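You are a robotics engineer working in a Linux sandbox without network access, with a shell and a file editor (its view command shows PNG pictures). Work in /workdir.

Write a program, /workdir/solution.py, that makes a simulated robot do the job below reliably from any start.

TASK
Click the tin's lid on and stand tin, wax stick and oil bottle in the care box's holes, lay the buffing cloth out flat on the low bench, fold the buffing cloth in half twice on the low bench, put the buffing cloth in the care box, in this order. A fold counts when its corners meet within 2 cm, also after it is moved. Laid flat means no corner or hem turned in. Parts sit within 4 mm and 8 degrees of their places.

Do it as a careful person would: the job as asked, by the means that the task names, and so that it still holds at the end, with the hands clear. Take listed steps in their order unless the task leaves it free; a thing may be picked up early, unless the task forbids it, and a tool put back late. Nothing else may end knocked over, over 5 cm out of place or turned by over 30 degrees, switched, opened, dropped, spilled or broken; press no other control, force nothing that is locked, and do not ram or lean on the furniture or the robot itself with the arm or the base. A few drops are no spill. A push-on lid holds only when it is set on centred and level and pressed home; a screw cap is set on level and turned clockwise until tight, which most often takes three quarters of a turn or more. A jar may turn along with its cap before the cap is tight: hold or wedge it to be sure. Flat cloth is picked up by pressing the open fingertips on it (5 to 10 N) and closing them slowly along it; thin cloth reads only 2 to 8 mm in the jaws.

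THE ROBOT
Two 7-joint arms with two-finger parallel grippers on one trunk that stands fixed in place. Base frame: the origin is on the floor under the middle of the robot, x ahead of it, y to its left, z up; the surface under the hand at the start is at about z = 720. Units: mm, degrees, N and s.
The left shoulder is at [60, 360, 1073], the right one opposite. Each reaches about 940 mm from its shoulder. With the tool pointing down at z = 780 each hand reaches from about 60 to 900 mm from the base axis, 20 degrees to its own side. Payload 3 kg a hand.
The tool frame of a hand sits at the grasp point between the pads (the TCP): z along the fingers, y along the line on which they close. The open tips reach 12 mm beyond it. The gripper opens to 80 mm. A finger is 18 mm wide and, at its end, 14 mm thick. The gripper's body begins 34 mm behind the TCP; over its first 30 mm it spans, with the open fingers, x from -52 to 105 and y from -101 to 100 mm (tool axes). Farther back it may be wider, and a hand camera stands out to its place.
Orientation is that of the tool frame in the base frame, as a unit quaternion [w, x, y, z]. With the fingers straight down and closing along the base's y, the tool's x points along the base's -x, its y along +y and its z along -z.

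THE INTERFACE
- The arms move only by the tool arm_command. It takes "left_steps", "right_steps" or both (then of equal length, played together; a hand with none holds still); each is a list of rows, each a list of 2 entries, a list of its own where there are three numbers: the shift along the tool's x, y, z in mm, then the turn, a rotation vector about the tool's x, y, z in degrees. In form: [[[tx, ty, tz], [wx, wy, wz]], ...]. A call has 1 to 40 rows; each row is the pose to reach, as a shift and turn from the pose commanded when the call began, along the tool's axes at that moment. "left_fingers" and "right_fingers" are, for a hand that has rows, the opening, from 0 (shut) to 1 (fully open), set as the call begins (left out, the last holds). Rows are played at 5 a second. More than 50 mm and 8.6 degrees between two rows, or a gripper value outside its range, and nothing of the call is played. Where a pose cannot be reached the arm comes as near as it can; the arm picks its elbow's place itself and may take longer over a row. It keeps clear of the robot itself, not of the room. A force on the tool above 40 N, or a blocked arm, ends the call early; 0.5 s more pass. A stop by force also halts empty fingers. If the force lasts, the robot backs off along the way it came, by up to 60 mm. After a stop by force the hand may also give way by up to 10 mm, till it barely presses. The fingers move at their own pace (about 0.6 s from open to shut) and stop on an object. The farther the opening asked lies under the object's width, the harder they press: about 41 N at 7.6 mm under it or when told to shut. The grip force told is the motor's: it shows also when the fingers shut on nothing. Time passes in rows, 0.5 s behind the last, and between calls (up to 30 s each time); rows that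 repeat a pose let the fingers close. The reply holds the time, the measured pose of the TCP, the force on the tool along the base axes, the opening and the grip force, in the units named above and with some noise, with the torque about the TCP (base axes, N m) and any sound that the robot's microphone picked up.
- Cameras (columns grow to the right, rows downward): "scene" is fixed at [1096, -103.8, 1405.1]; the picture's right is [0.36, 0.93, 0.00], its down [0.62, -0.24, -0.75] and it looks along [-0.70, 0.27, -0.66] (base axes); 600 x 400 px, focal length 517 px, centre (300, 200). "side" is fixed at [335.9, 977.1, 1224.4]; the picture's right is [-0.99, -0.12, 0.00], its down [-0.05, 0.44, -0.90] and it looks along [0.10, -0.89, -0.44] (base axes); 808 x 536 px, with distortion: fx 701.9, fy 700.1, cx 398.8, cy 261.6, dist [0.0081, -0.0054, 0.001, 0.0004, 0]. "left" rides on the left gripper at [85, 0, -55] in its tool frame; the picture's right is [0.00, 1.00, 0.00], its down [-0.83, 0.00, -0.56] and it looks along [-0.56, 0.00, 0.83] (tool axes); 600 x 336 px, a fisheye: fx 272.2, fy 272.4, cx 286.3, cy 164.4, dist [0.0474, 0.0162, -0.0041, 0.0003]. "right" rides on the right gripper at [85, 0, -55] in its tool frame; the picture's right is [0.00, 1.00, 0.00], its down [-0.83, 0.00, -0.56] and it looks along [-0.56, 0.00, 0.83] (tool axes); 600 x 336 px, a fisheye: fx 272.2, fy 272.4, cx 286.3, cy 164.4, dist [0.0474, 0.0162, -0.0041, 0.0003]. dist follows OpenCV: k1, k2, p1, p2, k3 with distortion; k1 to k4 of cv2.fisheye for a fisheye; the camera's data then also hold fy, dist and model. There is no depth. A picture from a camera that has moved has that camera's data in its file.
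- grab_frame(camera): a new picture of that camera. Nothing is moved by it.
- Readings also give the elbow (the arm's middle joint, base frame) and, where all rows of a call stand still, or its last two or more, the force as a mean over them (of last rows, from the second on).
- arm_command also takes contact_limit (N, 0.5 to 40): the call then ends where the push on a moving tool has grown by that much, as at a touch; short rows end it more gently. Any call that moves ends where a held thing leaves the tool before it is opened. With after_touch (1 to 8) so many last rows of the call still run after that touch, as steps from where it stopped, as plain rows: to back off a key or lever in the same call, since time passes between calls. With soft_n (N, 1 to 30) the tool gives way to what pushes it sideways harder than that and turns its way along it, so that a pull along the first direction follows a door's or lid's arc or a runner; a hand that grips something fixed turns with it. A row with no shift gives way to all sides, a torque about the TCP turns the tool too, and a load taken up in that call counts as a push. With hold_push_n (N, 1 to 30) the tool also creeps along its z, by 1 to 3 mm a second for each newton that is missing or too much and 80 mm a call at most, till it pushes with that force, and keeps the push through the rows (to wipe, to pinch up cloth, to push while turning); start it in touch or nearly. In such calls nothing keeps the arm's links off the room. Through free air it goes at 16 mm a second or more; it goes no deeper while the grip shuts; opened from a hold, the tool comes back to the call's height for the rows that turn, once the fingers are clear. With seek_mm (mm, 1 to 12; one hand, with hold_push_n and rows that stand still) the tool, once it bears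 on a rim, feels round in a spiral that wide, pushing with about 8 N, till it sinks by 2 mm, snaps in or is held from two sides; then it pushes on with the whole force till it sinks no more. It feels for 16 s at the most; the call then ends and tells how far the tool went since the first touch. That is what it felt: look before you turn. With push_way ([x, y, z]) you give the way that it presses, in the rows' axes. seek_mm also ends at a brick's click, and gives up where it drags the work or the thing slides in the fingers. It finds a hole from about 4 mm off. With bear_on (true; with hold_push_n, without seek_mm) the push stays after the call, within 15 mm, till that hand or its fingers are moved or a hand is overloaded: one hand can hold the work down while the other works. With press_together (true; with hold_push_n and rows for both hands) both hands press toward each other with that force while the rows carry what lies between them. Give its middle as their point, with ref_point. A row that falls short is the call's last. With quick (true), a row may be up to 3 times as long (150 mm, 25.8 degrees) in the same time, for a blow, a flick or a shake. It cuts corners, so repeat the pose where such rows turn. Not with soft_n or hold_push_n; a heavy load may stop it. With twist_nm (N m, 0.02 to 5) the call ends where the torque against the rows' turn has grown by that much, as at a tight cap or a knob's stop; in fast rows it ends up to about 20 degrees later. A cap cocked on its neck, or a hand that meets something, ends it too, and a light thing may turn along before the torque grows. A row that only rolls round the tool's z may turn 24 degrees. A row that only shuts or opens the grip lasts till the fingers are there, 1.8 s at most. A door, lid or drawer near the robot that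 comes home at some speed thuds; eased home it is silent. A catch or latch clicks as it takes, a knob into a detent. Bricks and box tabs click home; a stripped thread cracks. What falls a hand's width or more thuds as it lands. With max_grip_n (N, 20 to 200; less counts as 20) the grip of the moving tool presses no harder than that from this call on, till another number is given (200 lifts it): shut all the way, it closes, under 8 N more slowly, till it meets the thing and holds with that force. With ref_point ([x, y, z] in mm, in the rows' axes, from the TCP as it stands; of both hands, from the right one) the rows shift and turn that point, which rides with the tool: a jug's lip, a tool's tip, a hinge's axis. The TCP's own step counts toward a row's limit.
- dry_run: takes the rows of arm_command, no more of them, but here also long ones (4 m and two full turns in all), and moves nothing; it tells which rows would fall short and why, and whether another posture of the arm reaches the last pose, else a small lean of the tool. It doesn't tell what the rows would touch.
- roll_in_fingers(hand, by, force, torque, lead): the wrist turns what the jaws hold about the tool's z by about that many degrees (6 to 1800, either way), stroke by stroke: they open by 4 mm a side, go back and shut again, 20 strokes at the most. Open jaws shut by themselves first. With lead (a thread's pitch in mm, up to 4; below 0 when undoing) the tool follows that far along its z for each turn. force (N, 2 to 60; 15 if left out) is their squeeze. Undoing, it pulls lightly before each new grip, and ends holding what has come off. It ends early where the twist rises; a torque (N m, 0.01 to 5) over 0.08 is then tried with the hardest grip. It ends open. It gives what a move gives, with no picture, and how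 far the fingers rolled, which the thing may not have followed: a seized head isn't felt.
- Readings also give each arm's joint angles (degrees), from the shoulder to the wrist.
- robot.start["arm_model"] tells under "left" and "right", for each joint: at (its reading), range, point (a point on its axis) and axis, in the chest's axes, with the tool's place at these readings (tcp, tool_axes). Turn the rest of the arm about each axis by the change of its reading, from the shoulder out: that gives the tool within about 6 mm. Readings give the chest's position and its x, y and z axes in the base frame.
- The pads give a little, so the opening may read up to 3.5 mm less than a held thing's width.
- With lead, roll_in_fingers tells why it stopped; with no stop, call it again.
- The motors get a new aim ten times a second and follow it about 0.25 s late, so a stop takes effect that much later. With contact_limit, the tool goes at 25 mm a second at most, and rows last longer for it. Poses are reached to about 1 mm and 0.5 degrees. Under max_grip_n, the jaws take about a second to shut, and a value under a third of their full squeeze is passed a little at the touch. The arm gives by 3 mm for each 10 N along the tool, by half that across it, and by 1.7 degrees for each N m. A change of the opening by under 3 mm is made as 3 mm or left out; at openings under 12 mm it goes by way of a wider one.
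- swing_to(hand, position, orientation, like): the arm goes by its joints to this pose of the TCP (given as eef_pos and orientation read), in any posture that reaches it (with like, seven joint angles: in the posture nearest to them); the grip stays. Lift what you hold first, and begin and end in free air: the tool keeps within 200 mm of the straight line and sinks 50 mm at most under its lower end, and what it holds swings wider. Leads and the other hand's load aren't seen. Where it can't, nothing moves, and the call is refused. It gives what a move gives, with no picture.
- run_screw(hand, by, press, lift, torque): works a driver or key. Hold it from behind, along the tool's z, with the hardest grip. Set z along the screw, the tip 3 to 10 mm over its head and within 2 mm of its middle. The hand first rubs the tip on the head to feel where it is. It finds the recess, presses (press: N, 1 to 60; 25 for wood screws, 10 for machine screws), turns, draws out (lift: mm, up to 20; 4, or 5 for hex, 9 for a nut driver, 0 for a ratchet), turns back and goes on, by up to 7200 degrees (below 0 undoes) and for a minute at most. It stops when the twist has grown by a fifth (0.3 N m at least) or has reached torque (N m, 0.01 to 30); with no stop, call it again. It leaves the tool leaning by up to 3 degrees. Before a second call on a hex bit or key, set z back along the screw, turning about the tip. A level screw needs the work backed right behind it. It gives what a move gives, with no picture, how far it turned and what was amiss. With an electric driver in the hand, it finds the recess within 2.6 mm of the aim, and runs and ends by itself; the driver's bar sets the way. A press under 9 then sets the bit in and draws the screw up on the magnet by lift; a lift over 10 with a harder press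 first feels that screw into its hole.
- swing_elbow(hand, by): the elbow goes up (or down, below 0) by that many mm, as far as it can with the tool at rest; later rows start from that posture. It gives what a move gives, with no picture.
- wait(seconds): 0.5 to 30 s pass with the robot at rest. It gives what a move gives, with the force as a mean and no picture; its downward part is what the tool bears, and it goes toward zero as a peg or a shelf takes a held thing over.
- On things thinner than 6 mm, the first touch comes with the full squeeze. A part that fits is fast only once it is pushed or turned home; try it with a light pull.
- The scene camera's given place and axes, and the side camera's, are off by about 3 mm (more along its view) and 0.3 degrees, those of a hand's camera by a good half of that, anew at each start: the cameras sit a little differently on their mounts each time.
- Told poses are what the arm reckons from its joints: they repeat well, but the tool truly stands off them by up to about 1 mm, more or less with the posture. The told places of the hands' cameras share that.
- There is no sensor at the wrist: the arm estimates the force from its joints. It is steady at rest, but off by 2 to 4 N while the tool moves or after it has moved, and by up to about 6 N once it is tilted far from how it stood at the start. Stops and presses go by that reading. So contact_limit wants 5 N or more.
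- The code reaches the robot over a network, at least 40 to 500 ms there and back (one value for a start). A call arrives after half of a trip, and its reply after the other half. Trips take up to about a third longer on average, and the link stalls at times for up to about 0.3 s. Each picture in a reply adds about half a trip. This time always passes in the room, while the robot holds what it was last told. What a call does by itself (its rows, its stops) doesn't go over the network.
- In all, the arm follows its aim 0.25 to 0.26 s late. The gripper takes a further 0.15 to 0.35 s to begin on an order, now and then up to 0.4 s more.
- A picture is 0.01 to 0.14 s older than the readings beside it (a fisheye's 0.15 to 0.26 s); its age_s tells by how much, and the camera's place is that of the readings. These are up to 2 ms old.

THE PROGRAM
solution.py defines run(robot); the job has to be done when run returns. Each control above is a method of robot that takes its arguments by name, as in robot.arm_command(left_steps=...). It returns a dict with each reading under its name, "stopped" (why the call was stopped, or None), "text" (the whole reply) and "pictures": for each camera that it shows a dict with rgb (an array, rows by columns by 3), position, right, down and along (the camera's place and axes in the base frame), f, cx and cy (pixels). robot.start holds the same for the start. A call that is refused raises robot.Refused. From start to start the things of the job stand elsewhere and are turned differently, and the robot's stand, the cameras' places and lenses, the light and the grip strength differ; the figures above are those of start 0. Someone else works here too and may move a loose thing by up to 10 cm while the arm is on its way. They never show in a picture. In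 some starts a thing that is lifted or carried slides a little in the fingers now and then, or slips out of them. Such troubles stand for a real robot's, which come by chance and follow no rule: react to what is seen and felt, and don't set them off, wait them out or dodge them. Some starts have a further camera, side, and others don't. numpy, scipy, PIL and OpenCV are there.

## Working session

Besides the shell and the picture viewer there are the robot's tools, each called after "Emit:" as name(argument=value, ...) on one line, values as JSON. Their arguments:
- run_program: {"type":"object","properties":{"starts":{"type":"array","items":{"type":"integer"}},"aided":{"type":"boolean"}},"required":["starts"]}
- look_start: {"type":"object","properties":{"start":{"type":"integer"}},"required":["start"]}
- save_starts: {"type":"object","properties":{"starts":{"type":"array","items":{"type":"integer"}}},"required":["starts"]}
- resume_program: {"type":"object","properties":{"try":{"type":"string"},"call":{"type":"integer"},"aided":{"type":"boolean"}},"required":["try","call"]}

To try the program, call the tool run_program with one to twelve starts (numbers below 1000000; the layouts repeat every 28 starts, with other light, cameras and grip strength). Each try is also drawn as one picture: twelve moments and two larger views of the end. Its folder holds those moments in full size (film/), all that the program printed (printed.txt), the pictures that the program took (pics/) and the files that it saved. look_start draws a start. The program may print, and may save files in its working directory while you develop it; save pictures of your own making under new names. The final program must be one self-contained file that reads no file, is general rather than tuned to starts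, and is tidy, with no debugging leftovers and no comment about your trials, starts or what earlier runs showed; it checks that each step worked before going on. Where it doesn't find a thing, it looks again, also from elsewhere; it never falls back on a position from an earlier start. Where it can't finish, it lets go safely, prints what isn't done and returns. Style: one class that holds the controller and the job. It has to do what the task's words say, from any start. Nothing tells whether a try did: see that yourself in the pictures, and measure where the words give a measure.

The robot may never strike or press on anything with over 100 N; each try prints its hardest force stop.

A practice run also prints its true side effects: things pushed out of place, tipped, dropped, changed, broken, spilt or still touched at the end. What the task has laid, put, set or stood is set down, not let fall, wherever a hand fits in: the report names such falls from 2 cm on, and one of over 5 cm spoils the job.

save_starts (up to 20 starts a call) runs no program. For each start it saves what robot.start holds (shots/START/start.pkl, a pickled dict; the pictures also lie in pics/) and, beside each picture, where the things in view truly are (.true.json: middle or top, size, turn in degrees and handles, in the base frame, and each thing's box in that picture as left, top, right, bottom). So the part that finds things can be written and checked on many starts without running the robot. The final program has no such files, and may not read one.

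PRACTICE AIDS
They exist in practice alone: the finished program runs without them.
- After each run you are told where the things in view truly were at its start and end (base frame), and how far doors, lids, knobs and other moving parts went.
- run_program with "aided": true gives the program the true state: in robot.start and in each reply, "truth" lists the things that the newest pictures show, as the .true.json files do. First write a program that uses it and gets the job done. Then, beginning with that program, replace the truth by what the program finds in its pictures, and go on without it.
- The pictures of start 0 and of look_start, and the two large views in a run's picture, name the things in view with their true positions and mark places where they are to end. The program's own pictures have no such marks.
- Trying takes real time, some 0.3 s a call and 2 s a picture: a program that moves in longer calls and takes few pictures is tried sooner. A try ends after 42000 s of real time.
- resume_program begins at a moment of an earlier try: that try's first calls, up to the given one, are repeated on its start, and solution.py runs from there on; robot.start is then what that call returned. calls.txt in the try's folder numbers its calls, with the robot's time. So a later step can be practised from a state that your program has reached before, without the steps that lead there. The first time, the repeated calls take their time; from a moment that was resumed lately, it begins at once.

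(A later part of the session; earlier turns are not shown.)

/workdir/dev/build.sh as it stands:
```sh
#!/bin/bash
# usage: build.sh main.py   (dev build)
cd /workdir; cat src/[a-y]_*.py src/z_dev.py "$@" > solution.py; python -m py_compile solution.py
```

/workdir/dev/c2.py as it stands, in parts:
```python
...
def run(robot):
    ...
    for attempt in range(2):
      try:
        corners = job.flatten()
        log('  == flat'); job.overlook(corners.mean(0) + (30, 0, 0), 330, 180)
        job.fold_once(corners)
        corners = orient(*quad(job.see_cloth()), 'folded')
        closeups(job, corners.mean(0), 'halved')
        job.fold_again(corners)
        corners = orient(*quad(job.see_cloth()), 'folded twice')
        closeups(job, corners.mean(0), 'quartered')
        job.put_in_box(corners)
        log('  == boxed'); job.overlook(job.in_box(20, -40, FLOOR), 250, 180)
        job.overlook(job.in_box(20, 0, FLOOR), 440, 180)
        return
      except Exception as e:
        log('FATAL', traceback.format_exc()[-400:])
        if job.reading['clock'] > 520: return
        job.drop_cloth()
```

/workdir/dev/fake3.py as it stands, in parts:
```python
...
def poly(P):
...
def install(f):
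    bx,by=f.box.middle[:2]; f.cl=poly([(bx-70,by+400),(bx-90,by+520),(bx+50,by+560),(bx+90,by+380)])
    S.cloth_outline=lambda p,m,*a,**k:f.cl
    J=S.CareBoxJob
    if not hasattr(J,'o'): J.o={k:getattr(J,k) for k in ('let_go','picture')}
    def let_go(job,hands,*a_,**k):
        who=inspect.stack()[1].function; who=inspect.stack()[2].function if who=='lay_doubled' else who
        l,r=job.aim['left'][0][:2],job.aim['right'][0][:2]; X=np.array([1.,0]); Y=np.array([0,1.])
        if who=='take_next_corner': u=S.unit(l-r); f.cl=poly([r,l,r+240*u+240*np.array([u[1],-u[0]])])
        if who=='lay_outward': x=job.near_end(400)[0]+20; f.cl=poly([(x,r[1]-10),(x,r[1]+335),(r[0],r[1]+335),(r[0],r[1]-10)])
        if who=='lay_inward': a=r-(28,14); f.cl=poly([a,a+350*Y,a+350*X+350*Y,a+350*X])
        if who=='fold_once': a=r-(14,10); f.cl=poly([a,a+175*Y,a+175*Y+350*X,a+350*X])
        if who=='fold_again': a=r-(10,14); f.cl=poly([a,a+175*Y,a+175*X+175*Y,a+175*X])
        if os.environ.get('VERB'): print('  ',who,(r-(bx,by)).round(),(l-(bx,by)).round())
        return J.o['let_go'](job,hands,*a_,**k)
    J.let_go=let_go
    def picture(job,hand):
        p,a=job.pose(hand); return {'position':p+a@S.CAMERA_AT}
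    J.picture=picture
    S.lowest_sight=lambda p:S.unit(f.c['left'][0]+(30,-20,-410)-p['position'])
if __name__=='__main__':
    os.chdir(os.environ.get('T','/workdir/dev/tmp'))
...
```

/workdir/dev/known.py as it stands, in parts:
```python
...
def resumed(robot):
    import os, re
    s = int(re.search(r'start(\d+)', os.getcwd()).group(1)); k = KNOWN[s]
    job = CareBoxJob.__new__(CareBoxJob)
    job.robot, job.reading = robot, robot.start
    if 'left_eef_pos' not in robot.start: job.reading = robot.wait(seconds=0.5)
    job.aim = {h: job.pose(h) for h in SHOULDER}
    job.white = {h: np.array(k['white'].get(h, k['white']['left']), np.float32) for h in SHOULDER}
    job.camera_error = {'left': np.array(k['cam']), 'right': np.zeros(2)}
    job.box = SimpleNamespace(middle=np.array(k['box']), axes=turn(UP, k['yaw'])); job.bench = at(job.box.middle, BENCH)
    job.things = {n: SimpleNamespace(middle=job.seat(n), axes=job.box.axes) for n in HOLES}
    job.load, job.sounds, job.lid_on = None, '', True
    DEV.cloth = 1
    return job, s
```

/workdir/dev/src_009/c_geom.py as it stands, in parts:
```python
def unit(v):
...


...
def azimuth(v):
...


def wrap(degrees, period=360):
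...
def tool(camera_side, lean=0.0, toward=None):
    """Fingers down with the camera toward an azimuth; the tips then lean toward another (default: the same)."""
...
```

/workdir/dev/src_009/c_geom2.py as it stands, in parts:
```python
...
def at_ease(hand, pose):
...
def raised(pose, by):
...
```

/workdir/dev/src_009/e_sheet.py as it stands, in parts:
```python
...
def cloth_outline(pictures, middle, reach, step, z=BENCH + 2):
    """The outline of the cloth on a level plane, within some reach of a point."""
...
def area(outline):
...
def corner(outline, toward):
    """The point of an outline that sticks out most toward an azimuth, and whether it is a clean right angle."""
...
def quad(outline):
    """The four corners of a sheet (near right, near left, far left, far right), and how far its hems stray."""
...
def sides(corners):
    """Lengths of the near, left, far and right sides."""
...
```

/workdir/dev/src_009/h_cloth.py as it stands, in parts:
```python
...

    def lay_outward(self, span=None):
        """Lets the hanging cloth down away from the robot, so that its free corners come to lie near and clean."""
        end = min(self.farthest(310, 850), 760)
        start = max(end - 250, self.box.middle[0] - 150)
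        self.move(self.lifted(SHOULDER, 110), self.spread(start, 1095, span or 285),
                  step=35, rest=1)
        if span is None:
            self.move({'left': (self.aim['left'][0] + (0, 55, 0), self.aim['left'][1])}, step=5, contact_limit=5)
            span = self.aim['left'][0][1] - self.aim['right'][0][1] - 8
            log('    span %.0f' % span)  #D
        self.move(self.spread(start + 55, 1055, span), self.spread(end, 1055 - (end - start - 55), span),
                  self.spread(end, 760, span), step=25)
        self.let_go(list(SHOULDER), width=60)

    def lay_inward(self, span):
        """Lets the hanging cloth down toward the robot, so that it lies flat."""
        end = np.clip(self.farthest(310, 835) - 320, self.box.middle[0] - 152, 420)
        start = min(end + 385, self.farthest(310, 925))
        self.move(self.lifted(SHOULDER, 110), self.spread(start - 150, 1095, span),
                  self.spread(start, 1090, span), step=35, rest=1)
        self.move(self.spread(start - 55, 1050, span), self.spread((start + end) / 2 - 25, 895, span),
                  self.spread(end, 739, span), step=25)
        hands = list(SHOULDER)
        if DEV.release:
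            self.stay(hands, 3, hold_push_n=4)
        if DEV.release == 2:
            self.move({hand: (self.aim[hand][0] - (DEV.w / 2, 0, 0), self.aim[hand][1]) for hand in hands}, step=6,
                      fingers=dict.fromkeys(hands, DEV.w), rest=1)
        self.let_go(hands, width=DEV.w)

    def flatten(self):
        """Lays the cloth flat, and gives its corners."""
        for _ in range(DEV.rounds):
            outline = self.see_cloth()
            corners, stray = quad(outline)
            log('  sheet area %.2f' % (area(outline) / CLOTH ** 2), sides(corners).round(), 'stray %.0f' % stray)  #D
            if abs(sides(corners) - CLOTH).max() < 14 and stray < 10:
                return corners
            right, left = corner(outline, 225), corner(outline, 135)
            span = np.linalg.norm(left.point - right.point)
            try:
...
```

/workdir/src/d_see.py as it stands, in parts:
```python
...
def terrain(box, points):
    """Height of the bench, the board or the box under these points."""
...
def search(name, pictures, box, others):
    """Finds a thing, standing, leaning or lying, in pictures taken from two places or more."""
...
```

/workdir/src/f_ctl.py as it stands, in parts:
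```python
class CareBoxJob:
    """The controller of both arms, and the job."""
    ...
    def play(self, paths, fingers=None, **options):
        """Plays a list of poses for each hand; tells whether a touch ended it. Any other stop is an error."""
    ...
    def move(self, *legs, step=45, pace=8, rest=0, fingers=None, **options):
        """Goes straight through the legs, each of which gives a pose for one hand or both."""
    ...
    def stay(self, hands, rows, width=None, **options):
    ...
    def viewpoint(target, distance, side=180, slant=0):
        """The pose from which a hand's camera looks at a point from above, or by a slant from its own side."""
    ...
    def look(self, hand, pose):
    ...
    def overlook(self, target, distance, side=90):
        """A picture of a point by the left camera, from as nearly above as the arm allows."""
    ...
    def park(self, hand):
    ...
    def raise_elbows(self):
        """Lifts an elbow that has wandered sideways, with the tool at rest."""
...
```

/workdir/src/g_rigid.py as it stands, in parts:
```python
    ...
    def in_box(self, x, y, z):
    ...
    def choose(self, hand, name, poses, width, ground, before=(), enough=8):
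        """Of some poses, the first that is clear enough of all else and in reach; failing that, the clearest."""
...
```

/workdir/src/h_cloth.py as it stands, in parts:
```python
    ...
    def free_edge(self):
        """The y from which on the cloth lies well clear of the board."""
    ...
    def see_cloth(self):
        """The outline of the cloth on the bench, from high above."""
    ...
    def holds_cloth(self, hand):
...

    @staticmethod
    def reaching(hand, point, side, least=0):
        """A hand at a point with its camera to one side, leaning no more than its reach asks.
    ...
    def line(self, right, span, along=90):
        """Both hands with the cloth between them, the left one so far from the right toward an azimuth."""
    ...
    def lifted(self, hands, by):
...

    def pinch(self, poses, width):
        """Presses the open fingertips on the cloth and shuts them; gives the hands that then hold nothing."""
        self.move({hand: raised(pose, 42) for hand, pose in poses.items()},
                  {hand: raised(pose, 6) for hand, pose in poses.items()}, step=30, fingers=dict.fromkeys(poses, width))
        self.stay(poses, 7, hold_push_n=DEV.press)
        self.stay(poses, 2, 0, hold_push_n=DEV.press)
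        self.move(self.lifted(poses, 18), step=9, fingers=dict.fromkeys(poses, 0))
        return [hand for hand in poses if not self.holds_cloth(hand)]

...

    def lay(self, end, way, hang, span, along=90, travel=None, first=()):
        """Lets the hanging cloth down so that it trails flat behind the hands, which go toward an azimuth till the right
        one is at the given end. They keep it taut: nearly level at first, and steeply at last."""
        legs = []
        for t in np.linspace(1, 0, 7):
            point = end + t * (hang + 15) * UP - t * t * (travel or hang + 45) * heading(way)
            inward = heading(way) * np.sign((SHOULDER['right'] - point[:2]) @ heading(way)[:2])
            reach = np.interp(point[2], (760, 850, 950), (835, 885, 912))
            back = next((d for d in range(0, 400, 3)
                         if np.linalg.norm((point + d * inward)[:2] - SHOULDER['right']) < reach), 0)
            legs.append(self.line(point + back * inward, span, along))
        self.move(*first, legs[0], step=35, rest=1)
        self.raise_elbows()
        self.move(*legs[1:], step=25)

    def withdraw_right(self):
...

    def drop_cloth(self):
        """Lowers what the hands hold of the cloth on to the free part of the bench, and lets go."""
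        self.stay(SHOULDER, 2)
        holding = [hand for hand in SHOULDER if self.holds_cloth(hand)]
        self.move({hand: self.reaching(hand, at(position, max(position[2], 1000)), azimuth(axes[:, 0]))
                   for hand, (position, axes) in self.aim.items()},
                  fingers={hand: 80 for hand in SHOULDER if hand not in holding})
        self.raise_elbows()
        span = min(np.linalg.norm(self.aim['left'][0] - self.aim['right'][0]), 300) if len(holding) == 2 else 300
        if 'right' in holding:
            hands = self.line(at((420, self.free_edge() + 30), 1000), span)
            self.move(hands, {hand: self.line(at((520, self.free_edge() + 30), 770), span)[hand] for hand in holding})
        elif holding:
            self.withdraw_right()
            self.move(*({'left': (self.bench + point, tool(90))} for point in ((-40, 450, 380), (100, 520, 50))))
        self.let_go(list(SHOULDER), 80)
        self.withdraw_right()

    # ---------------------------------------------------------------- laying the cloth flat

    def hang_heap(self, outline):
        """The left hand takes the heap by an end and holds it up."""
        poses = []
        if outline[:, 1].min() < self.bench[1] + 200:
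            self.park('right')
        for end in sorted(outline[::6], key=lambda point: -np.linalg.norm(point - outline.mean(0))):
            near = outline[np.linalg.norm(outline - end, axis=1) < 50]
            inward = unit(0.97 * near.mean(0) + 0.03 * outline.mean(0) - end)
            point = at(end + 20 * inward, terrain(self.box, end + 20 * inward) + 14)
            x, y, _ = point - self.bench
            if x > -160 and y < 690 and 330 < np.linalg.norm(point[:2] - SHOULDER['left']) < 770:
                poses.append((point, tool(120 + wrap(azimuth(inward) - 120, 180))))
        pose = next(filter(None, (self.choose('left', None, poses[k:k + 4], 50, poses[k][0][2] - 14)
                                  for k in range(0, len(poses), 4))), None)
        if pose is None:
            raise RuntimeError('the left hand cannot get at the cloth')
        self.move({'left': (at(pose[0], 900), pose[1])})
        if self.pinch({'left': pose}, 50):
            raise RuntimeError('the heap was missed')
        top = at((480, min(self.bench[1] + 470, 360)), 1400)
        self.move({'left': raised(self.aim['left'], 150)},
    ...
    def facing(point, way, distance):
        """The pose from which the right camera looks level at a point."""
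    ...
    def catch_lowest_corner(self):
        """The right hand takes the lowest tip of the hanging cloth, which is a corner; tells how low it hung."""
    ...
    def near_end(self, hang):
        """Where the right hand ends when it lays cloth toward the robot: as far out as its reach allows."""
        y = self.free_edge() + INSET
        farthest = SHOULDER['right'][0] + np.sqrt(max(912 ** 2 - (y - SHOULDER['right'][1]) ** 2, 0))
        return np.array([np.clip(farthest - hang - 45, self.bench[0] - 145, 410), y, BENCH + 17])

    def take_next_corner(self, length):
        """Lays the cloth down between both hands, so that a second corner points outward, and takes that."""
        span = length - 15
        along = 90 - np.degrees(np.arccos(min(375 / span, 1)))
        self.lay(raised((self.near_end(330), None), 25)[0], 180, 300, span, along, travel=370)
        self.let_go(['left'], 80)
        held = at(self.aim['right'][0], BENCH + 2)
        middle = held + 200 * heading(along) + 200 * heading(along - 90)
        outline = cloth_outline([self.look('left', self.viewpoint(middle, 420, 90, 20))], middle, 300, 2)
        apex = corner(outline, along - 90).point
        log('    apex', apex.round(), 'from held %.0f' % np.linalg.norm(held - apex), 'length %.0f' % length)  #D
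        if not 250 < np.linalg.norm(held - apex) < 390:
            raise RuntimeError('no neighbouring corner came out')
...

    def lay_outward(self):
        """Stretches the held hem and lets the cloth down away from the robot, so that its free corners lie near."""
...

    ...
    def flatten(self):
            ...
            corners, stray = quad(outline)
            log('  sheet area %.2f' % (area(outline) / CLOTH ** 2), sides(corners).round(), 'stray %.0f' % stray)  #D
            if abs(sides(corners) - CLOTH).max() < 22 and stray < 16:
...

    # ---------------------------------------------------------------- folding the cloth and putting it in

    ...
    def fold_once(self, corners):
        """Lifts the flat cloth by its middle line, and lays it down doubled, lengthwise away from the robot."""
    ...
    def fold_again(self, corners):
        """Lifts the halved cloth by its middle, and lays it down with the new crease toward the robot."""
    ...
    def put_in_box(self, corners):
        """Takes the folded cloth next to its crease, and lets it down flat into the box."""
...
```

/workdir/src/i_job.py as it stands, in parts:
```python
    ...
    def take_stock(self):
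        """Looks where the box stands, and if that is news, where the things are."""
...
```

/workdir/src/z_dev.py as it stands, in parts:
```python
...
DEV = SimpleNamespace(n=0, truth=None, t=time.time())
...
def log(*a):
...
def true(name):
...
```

```bash
cd /workdir && python - <<'E'
p='src/h_cloth.py'; s=open(p).read()
a=s.index("    def pinch(self"); b=s.index("    def lay(self")
s=s[:a]+'''    def press_on(self, poses, width):
        """Sets the fingertips on the cloth, and presses lightly."""
        self.move({hand: raised(pose, 42) for hand, pose in poses.items()},
                  {hand: raised(pose, 3) for hand, pose in poses.items()}, step=30, fingers=dict.fromkeys(poses, width))
        self.stay(poses, 6, hold_push_n=DEV.press)

    def pinch(self, poses, width):
        """Presses the open fingertips on the cloth and shuts them; gives the hands that then hold nothing."""
        self.press_on(poses, width)
        if self.stay(poses, 2, 0, hold_push_n=DEV.press):
            self.stay(poses, 2, 0, hold_push_n=DEV.press)
        self.move(self.lifted(poses, 18), step=9, fingers=dict.fromkeys(poses, 0))
        return [hand for hand in poses if not self.holds_cloth(hand)]

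    def let_go(self, hands, width, press=False):
        """Opens the fingers and lifts them off. If they press meanwhile, they spread the pleat that they held."""
        if press:
            self.stay(hands, 4, hold_push_n=6)
        try:
            self.stay(hands, 2, width)
        except RuntimeError:
            self.move(self.lifted(hands, 8))
            self.stay(hands, 2, width)
        self.move(self.lifted(hands, 70), step=20)

    def hem_pose(self, hand, hem, along, inset, z, layers=1):
        """A hand's pose on a hem, which is given by the way into the cloth across it, the way along it, and its ends.
        With one end the hand is so far along from that, with two in the middle."""
        inward, onward, ends = hem
        point = np.mean(ends, 0) + along * onward * (len(ends) == 1) + inset * inward
        point[1] = max(point[1], self.free_edge() - 6)
        return self.reaching(hand, at(point, z), azimuth(-inward), 18 if layers > 1 and hand == 'right' else 0)

    def look_at_hems(self, hems, layers=1):
        """Hovers over the hems, and corrects their ends."""
        self.move({hand: raised(self.hem_pose(hand, hem, 25, INSET + 6, BENCH, layers), 108) for hand, hem in hems.items()},
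                  rest=2, fingers=dict.fromkeys(hems, 60))
        self.raise_elbows()
        for hand, (inward, onward, ends) in hems.items():
            picture = self.picture(hand)
            for k, end in enumerate(ends):
                ends[k] = corner(cloth_outline([picture], end, 75, 1), azimuth((2 * k - 1) * onward - inward)).point
                if np.linalg.norm(ends[k] - end) > 45:
                    raise RuntimeError('the cloth is no longer in its place')

    def take_hems(self, hems, layers=1):
        """Pinches hems, closing along them."""
        hems, grips = dict(hems), {}
        for deeper in (0, 4, 8):
            self.look_at_hems(hems, layers)
            for hand, hem in hems.items():
                inset = INSET + deeper + (8 if layers > 1 and hand == 'left' else 0)
                grips[hand] = self.hem_pose(hand, hem, DEV.w / 2 + 8, inset, BENCH + 12 + 2 * layers, layers)
            missed = self.pinch({hand: grips[hand] for hand in hems}, DEV.w)
            for hand in hems if layers > 1 else ():  #D
                self.picture(hand)  #D
            hems = {hand: hems[hand] for hand in missed}
            if not hems:
                return {hand: grip[0] for hand, grip in grips.items()}
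            self.let_go(hems, DEV.w)
        raise RuntimeError('the cloth cannot be pinched')

    @staticmethod
    def side_hems(corners):
        across = unit(corners[1] - corners[0] + (corners[2] - corners[3] if len(corners) > 2 else 0))
        onward = np.cross(across, UP)
        return {'right': (across, onward, list(corners[::3])), 'left': (-across, onward, list(corners[1:3]))}

    def take_sides(self, corners, layers=1):
        """Both hands pinch the cloth's sides: next to the near corners, or in the middle if all four are given.
        Tells how far apart they hold it."""
        grips = self.take_hems(self.side_hems(corners), layers)
        return np.linalg.norm(grips['left'] - grips['right'])

'''+s[b:]

a=s.index("    def drop_cloth(self"); b=s.index("    @staticmethod\n    def facing")
s=s[:a]+'''    def drop_cloth(self):
        """Lets what the hands hold of the cloth hang out, lowers it on to the free part of the bench, and lets go."""
        self.stay(SHOULDER, 2)
        holding = [hand for hand in ('right', 'left') if self.holds_cloth(hand)][:1]
        self.move({hand: self.reaching(hand, at(position, max(position[2], 1000)), azimuth(axes[:, 0]))
                   for hand, (position, axes) in self.aim.items()},
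                  fingers={hand: 80 for hand in SHOULDER if hand not in holding})
        self.raise_elbows()
        spot = np.array([self.bench[0] - 70, self.free_edge() + 70])
        if holding == ['right']:
            self.move({'left': (at(SHOULDER['left'] + (400, 330), 1150), tool(120))})
            self.move({'right': self.reaching('right', at(spot + (40, 0), 1250), 270)}, rest=1)
            if DEV.shake:
                top = self.aim['right']
                self.play({'right': [(top[0] + k * np.array([45, 0, 0]), top[1]) for k in (-1, 1, -1, 1, -1, 0, 0, 0)]}, quick=True)
            self.move({'right': self.reaching('right', at(spot + (40, 0), 1000), 270)},
                      {'right': self.reaching('right', at(spot - (30, 30), 790), 270)}, step=35)
        elif holding:
            self.withdraw_right()
            self.move(*({'left': (self.bench + point, tool(90))} for point in ((-40, 450, 520), (60, 500, 60))))
        self.let_go(holding or ['left'], 80)
        self.withdraw_right()

    # ---------------------------------------------------------------- laying the cloth flat

    def hang_heap(self, outline):
        """The left hand takes the heap by its edge and holds it up."""
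        poses = []
        if outline[:, 1].min() < self.bench[1] + 200:
            self.park('right')
        middle = outline.mean(0)
        far = outline[np.linalg.norm(outline - middle, axis=1).argmax()]
        mode = DEV.modes[DEV.heaps % len(DEV.modes)]; DEV.heaps += 1; log('    heap mode', mode)
        key = {'side': lambda point: np.linalg.norm(point - middle), 'end': lambda point: -np.linalg.norm(point - middle),
               'off': lambda point: abs(np.linalg.norm(point - far) - 90)}[mode]
        for end in sorted(outline[::6], key=key):
            near = outline[np.linalg.norm(outline - end, axis=1) < 25]
            tangent = at(np.linalg.svd(near[:, :2] - near[:, :2].mean(0))[2][0], 0)
            inward = unit(middle - end) if mode == 'end' else np.cross(tangent, UP)
            if cv2.pointPolygonTest(outline[:, :2].astype(np.float32), (end + 10 * inward)[:2].tolist(), False) < 0:
                inward = -inward
            point = at(end + 18 * inward, terrain(self.box, end + 18 * inward) + 15)
            x, y, _ = point - self.bench
            if x > -160 and y < 690 and 330 < np.linalg.norm(point[:2] - SHOULDER['left']) < 770:
                poses.append((point, tool(120 + wrap(azimuth(inward) + (90 if mode == 'end' else 0) - 120, 180))))
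        pose = next(filter(None, (self.choose('left', None, poses[k:k + 4], 50, poses[k][0][2] - 15)
                                  for k in range(0, len(poses), 4))), None)
        if pose is None:
            raise RuntimeError('the left hand cannot get at the cloth')
        self.move({'left': (at(pose[0], 900), pose[1])})
        if self.pinch({'left': pose}, 40):
            raise RuntimeError('the heap was missed')
        top = at((480, min(self.bench[1] + 470, 360)), 1400)
        self.move({'left': raised(self.aim['left'], 150)},
                  {'left': (top, tool(90)), 'right': self.facing(at(top, 1080), 80, 370)}, rest=2, fingers={'right': 80})

'''+s[b:]
s=s.replace("self.bench[0] - 145, 410), y, BENCH + 17])","self.bench[0] - 125, 420), y, BENCH + 17])")
s=s.replace("apex = corner(outline, along - 90).point","apex = corner(outline, along - 110).point")
s=s.replace("if not 250 < np.linalg.norm(held - apex) < 390:","if not 235 < np.linalg.norm(held - apex) < 390:")

a=s.index("    def lay_outward(self"); b=s.index("    # ---------------------------------------------------------------- folding")
s=s[:a]+'''    def lay_outward(self, span=None):
        """Stretches the held hem and lets the cloth down away from the robot, so that its free corners lie near."""
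        start = self.near_end(400) + (0, 0, 345)
        self.move(self.lifted(SHOULDER, 90), self.line(start + (60, 0, 0), span or 285), step=35, rest=1)
        if span is None:
            self.move({'left': (self.aim['left'][0] + (0, 55, 0), self.aim['left'][1])}, step=5, contact_limit=5)
            span = self.aim['left'][0][1] - self.aim['right'][0][1] - 10
        log('    span %.0f' % span)  #D
        self.lay(start + (360, 0, -325), 0, 315, span, travel=380)
        self.let_go(list(SHOULDER), 60)

    def lay_inward(self):
        """Lets the cloth down toward the robot, so that it lies flat but for the held hem."""
        hang, span = CLOTH - DEV.w - 8, CLOTH - 2 * INSET + 2
        end = self.near_end(hang)
        self.lay(end + (0, 0, DEV.back), 180, hang - DEV.back, span, first=[self.lifted(SHOULDER, 90)])
        if DEV.back:
            self.move(self.line(end + (DEV.back, 0, 0), span), step=6)
        self.let_go(list(SHOULDER), DEV.w, press=True)

    def smooth(self, corners):
        """Presses on the near corners and draws them out, which pulls the ridges out of the cloth."""
        hems = self.side_hems(corners[:2])
        self.look_at_hems(hems)
        self.press_on({hand: self.hem_pose(hand, hem, 14, 13, BENCH + 14) for hand, hem in hems.items()}, 0)
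        room = min(self.aim[hand][0][0] for hand in SHOULDER) - self.bench[0] + 180
        pull = np.clip(CLOTH + 8 - sides(corners)[1::2].min(), 0, max(room, 10))
        out = (CLOTH - np.linalg.norm(hems['left'][2][0] - hems['right'][2][0])) / 2 + DEV.out
        log('    smooth pull %.0f out %.0f' % (pull, out))  #D
        self.move({hand: (self.aim[hand][0] - pull * onward - out * inward, self.aim[hand][1])
                   for hand, (inward, onward, _) in hems.items()}, step=6, rest=1, hold_push_n=DEV.wipe_n)
        self.move(self.lifted(SHOULDER, 70), step=20)

    def flatten(self):
        """Lays the cloth flat, and gives its corners."""
        last = []
        for _ in range(DEV.rounds):
            outline = self.see_cloth()
            corners, stray = quad(outline)
            log('  sheet area %.2f' % (area(outline) / CLOTH ** 2), sides(corners).round(), 'stray %.0f' % stray, last[-1:], dev_cloth())  #D
            if sides(corners).min() > 336 and stray < 9 or DEV.enough(last, corners):
                return corners
            right, left = corner(outline, 225), corner(outline, 135)
            near = np.linalg.norm(left.point - right.point)
            try:
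                if sides(corners).min() > 290 and stray < 25 and last[-2:] != ['smooth'] * 2:
                    last.append('smooth')
                    self.smooth(corners)
                elif area(outline) > 0.4 * CLOTH ** 2 and 270 < near < 375:
                    last.append('in' if last[-1:] == ['out'] and right.clean and left.clean else 'out')
                    span = self.take_sides([right.point, left.point])
                    self.lay_inward() if last[-1] == 'in' else self.lay_outward(min(span, 322) if near > 325 else None)
                else:
                    last.append('out')
                    self.hang_heap(outline)
                    self.take_next_corner(self.catch_lowest_corner())
                    self.lay_outward()
                self.withdraw_right()
            except RuntimeError as error:
                log('ERROR', error)  #D
                last.append('drop')
                self.drop_cloth()
        raise RuntimeError('the cloth does not come to lie flat')

'''+s[b:]
open(p,'w').write(s)
p='src/z_dev.py'; s=open(p).read()
s+='''def dev_cloth():
    t = true('cloth')
    if not t: return ''
    K = np.array(t['own_corners'], float)
    return 'TRUE open %.2f top %.0f sides %s diag %s z %s' % (t['lies_open'], t['top_z'], sides(K).round().astype(int).tolist(), np.linalg.norm(K[:2] - K[2:], axis=1).round().astype(int).tolist(), (K[:, 2] - 720).astype(int).tolist())
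'''
open(p,'w').write(s)
E
cat > dev/c3.py <<'E'

def closeups(job, middle, name):
    log('  ==', name)
    for side, slant in ((90, 0),):
        pose = job.viewpoint(at(middle, BENCH), 260, side, slant)
        if at_ease('left', pose): job.look('left', pose)

def orient(corners, stray, name):
    log('  ', name, sides(corners).round(), 'stray %.0f' % stray, dev_cloth())
    return corners

def run(robot):
    import os, re
    m = re.search(r'start(\d+)', os.getcwd()); v = int(m.group(1)) if m else int(os.environ.get('V', 0))
    k = STARTS.index(v) if v in STARTS else v
    DEV.w = 40; DEV.press = 8; DEV.wipe = k % 2; DEV.rounds = 9; DEV.back = (0, 12)[k // 2 % 2]
    DEV.out = (3, 8)[k // 4 % 2]; DEV.wipe_n = (8, 5, 5)[k // 4 % 3]; DEV.shake = k % 2
    DEV.modes = (['side', 'off'], ['off', 'side'], ['end', 'side', 'off'])[k % 3]; DEV.heaps = 0
    log('variant', {k: x for k, x in vars(DEV).items() if k not in ('truth', 't', 'n')})
    def enough(last, corners):
        if job.reading['clock'] > LIMIT: raise TimeoutError('time')
        return last[-2:] == ['smooth'] * 2 and sides(corners).min() > 315
    DEV.enough = enough
    job = CareBoxJob(robot)
    job.take_stock()
    DEV.cloth = 1
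    try:
        corners = job.flatten()
        log('  == flat')
        job.fold_once(corners)
        corners = orient(*quad(job.see_cloth()), 'folded')
        closeups(job, corners.mean(0), 'halved')
        job.fold_again(corners)
        corners = orient(*quad(job.see_cloth()), 'folded twice')
        closeups(job, corners.mean(0), 'quartered')
        job.put_in_box(corners)
        job.overlook(job.in_box(20, -40, FLOOR), 250, 180); log('  == boxed', dev_cloth())
    except Exception as e:
        log('FATAL', traceback.format_exc()[-400:])
STARTS = [112, 113, 117, 118, 120, 121, 122, 123, 125, 126, 129, 133]
LIMIT = 300
E
sed -i 's/^        if who==.lay_inward.: a=r-(28,14).*/        if who=="lay_inward": a=r-(10,14); f.cl=poly([a,a+350*Y,a+320*X+350*Y,a+320*X])/' dev/fake3.py
python - <<'E'
p='/workdir/dev/fake3.py'; s=open(p).read()
s=s.replace("for k in ('let_go','picture')}","for k in ('let_go','picture','smooth')}")
s=s.replace("    J.let_go=let_go\n","""    J.let_go=let_go
    def smooth(job,c):
        J.o['smooth'](job,c); a=job.aim['right'][0][:2]-(14,13); X=np.array([1.,0]); Y=np.array([0,1.]); f.cl=poly([a,a+350*Y,a+350*X+350*Y,a+350*X])
        if os.environ.get('VERB'): print('   smooth',(a-(bx,by)).round())
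    J.smooth=smooth
""")
open(p,'w').write(s)
E
dev/build.sh dev/c3.py && for v in 0 1 2; do V=$v VERB=1 python dev/fake3.py $((v+1)) 2>&1 | tail -12; done; python -c "print([s%28 for s in [112, 113, 117, 118, 120, 121, 122, 123, 125, 126, 129, 133]])"
```

```text
   take_next_corner [-116.  306.] [-36. 681.]
   lay_outward [154. 306.] [154. 636.]
   lay_inward [-88. 306.] [-88. 630.]
   smooth [-136.  289.]
   fold_once [-165.  310.] [159. 310.]
   fold_again [-110.  311.] [-110.  450.]
   put_in_box [ -57. -110.] [-57.  28.]
1 [500. -80.   0.] t 260 {'open tin': [-111, 248, 754], 'lid': [-12, 218, 743], 'stick': [45, 218, 768], 'bottle': [100, 218, 783]} dry fails 0
                                     ^^^^^^^^^^^^^^^^^^^^^^^^^^
TimeoutError: time

   take_next_corner [-125.  306.] [-45. 681.]
   lay_outward [ 34. 306.] [ 34. 636.]
   take_next_corner [-125.  306.] [-45. 681.]
   lay_outward [ 34. 306.] [ 34. 636.]
   take_next_corner [-125.  306.] [-45. 681.]
   lay_outward [ 34. 306.] [ 34. 636.]
   take_next_corner [-125.  306.] [-45. 681.]
   lay_outward [ 34. 306.] [ 34. 636.]
2 [500.  20.   0.] t 351 {'open tin': [-113, 285, 747], 'lid': [-12, 218, 743], 'stick': [45, 218, 768], 'bottle': [100, 218, 783]} dry fails 0
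   take_next_corner [-125.  306.] [-45. 681.]
   lay_outward [100. 306.] [100. 636.]
   lay_inward [-113.  306.] [-113.  630.]
   smooth [-161.  289.]
   fold_once [-165.  310.] [159. 310.]
   fold_again [-110.  311.] [-110.  450.]
   put_in_box [ -57. -110.] [-57.  28.]
3 [500. -30.   0.] t 255 {'open tin': [-90, 218, 754], 'lid': [-12, 218, 743], 'stick': [-178, 264, 730], 'bottle': [100, 218, 783]} dry fails 0
[0, 1, 5, 6, 8, 9, 10, 11, 13, 14, 17, 21]
```

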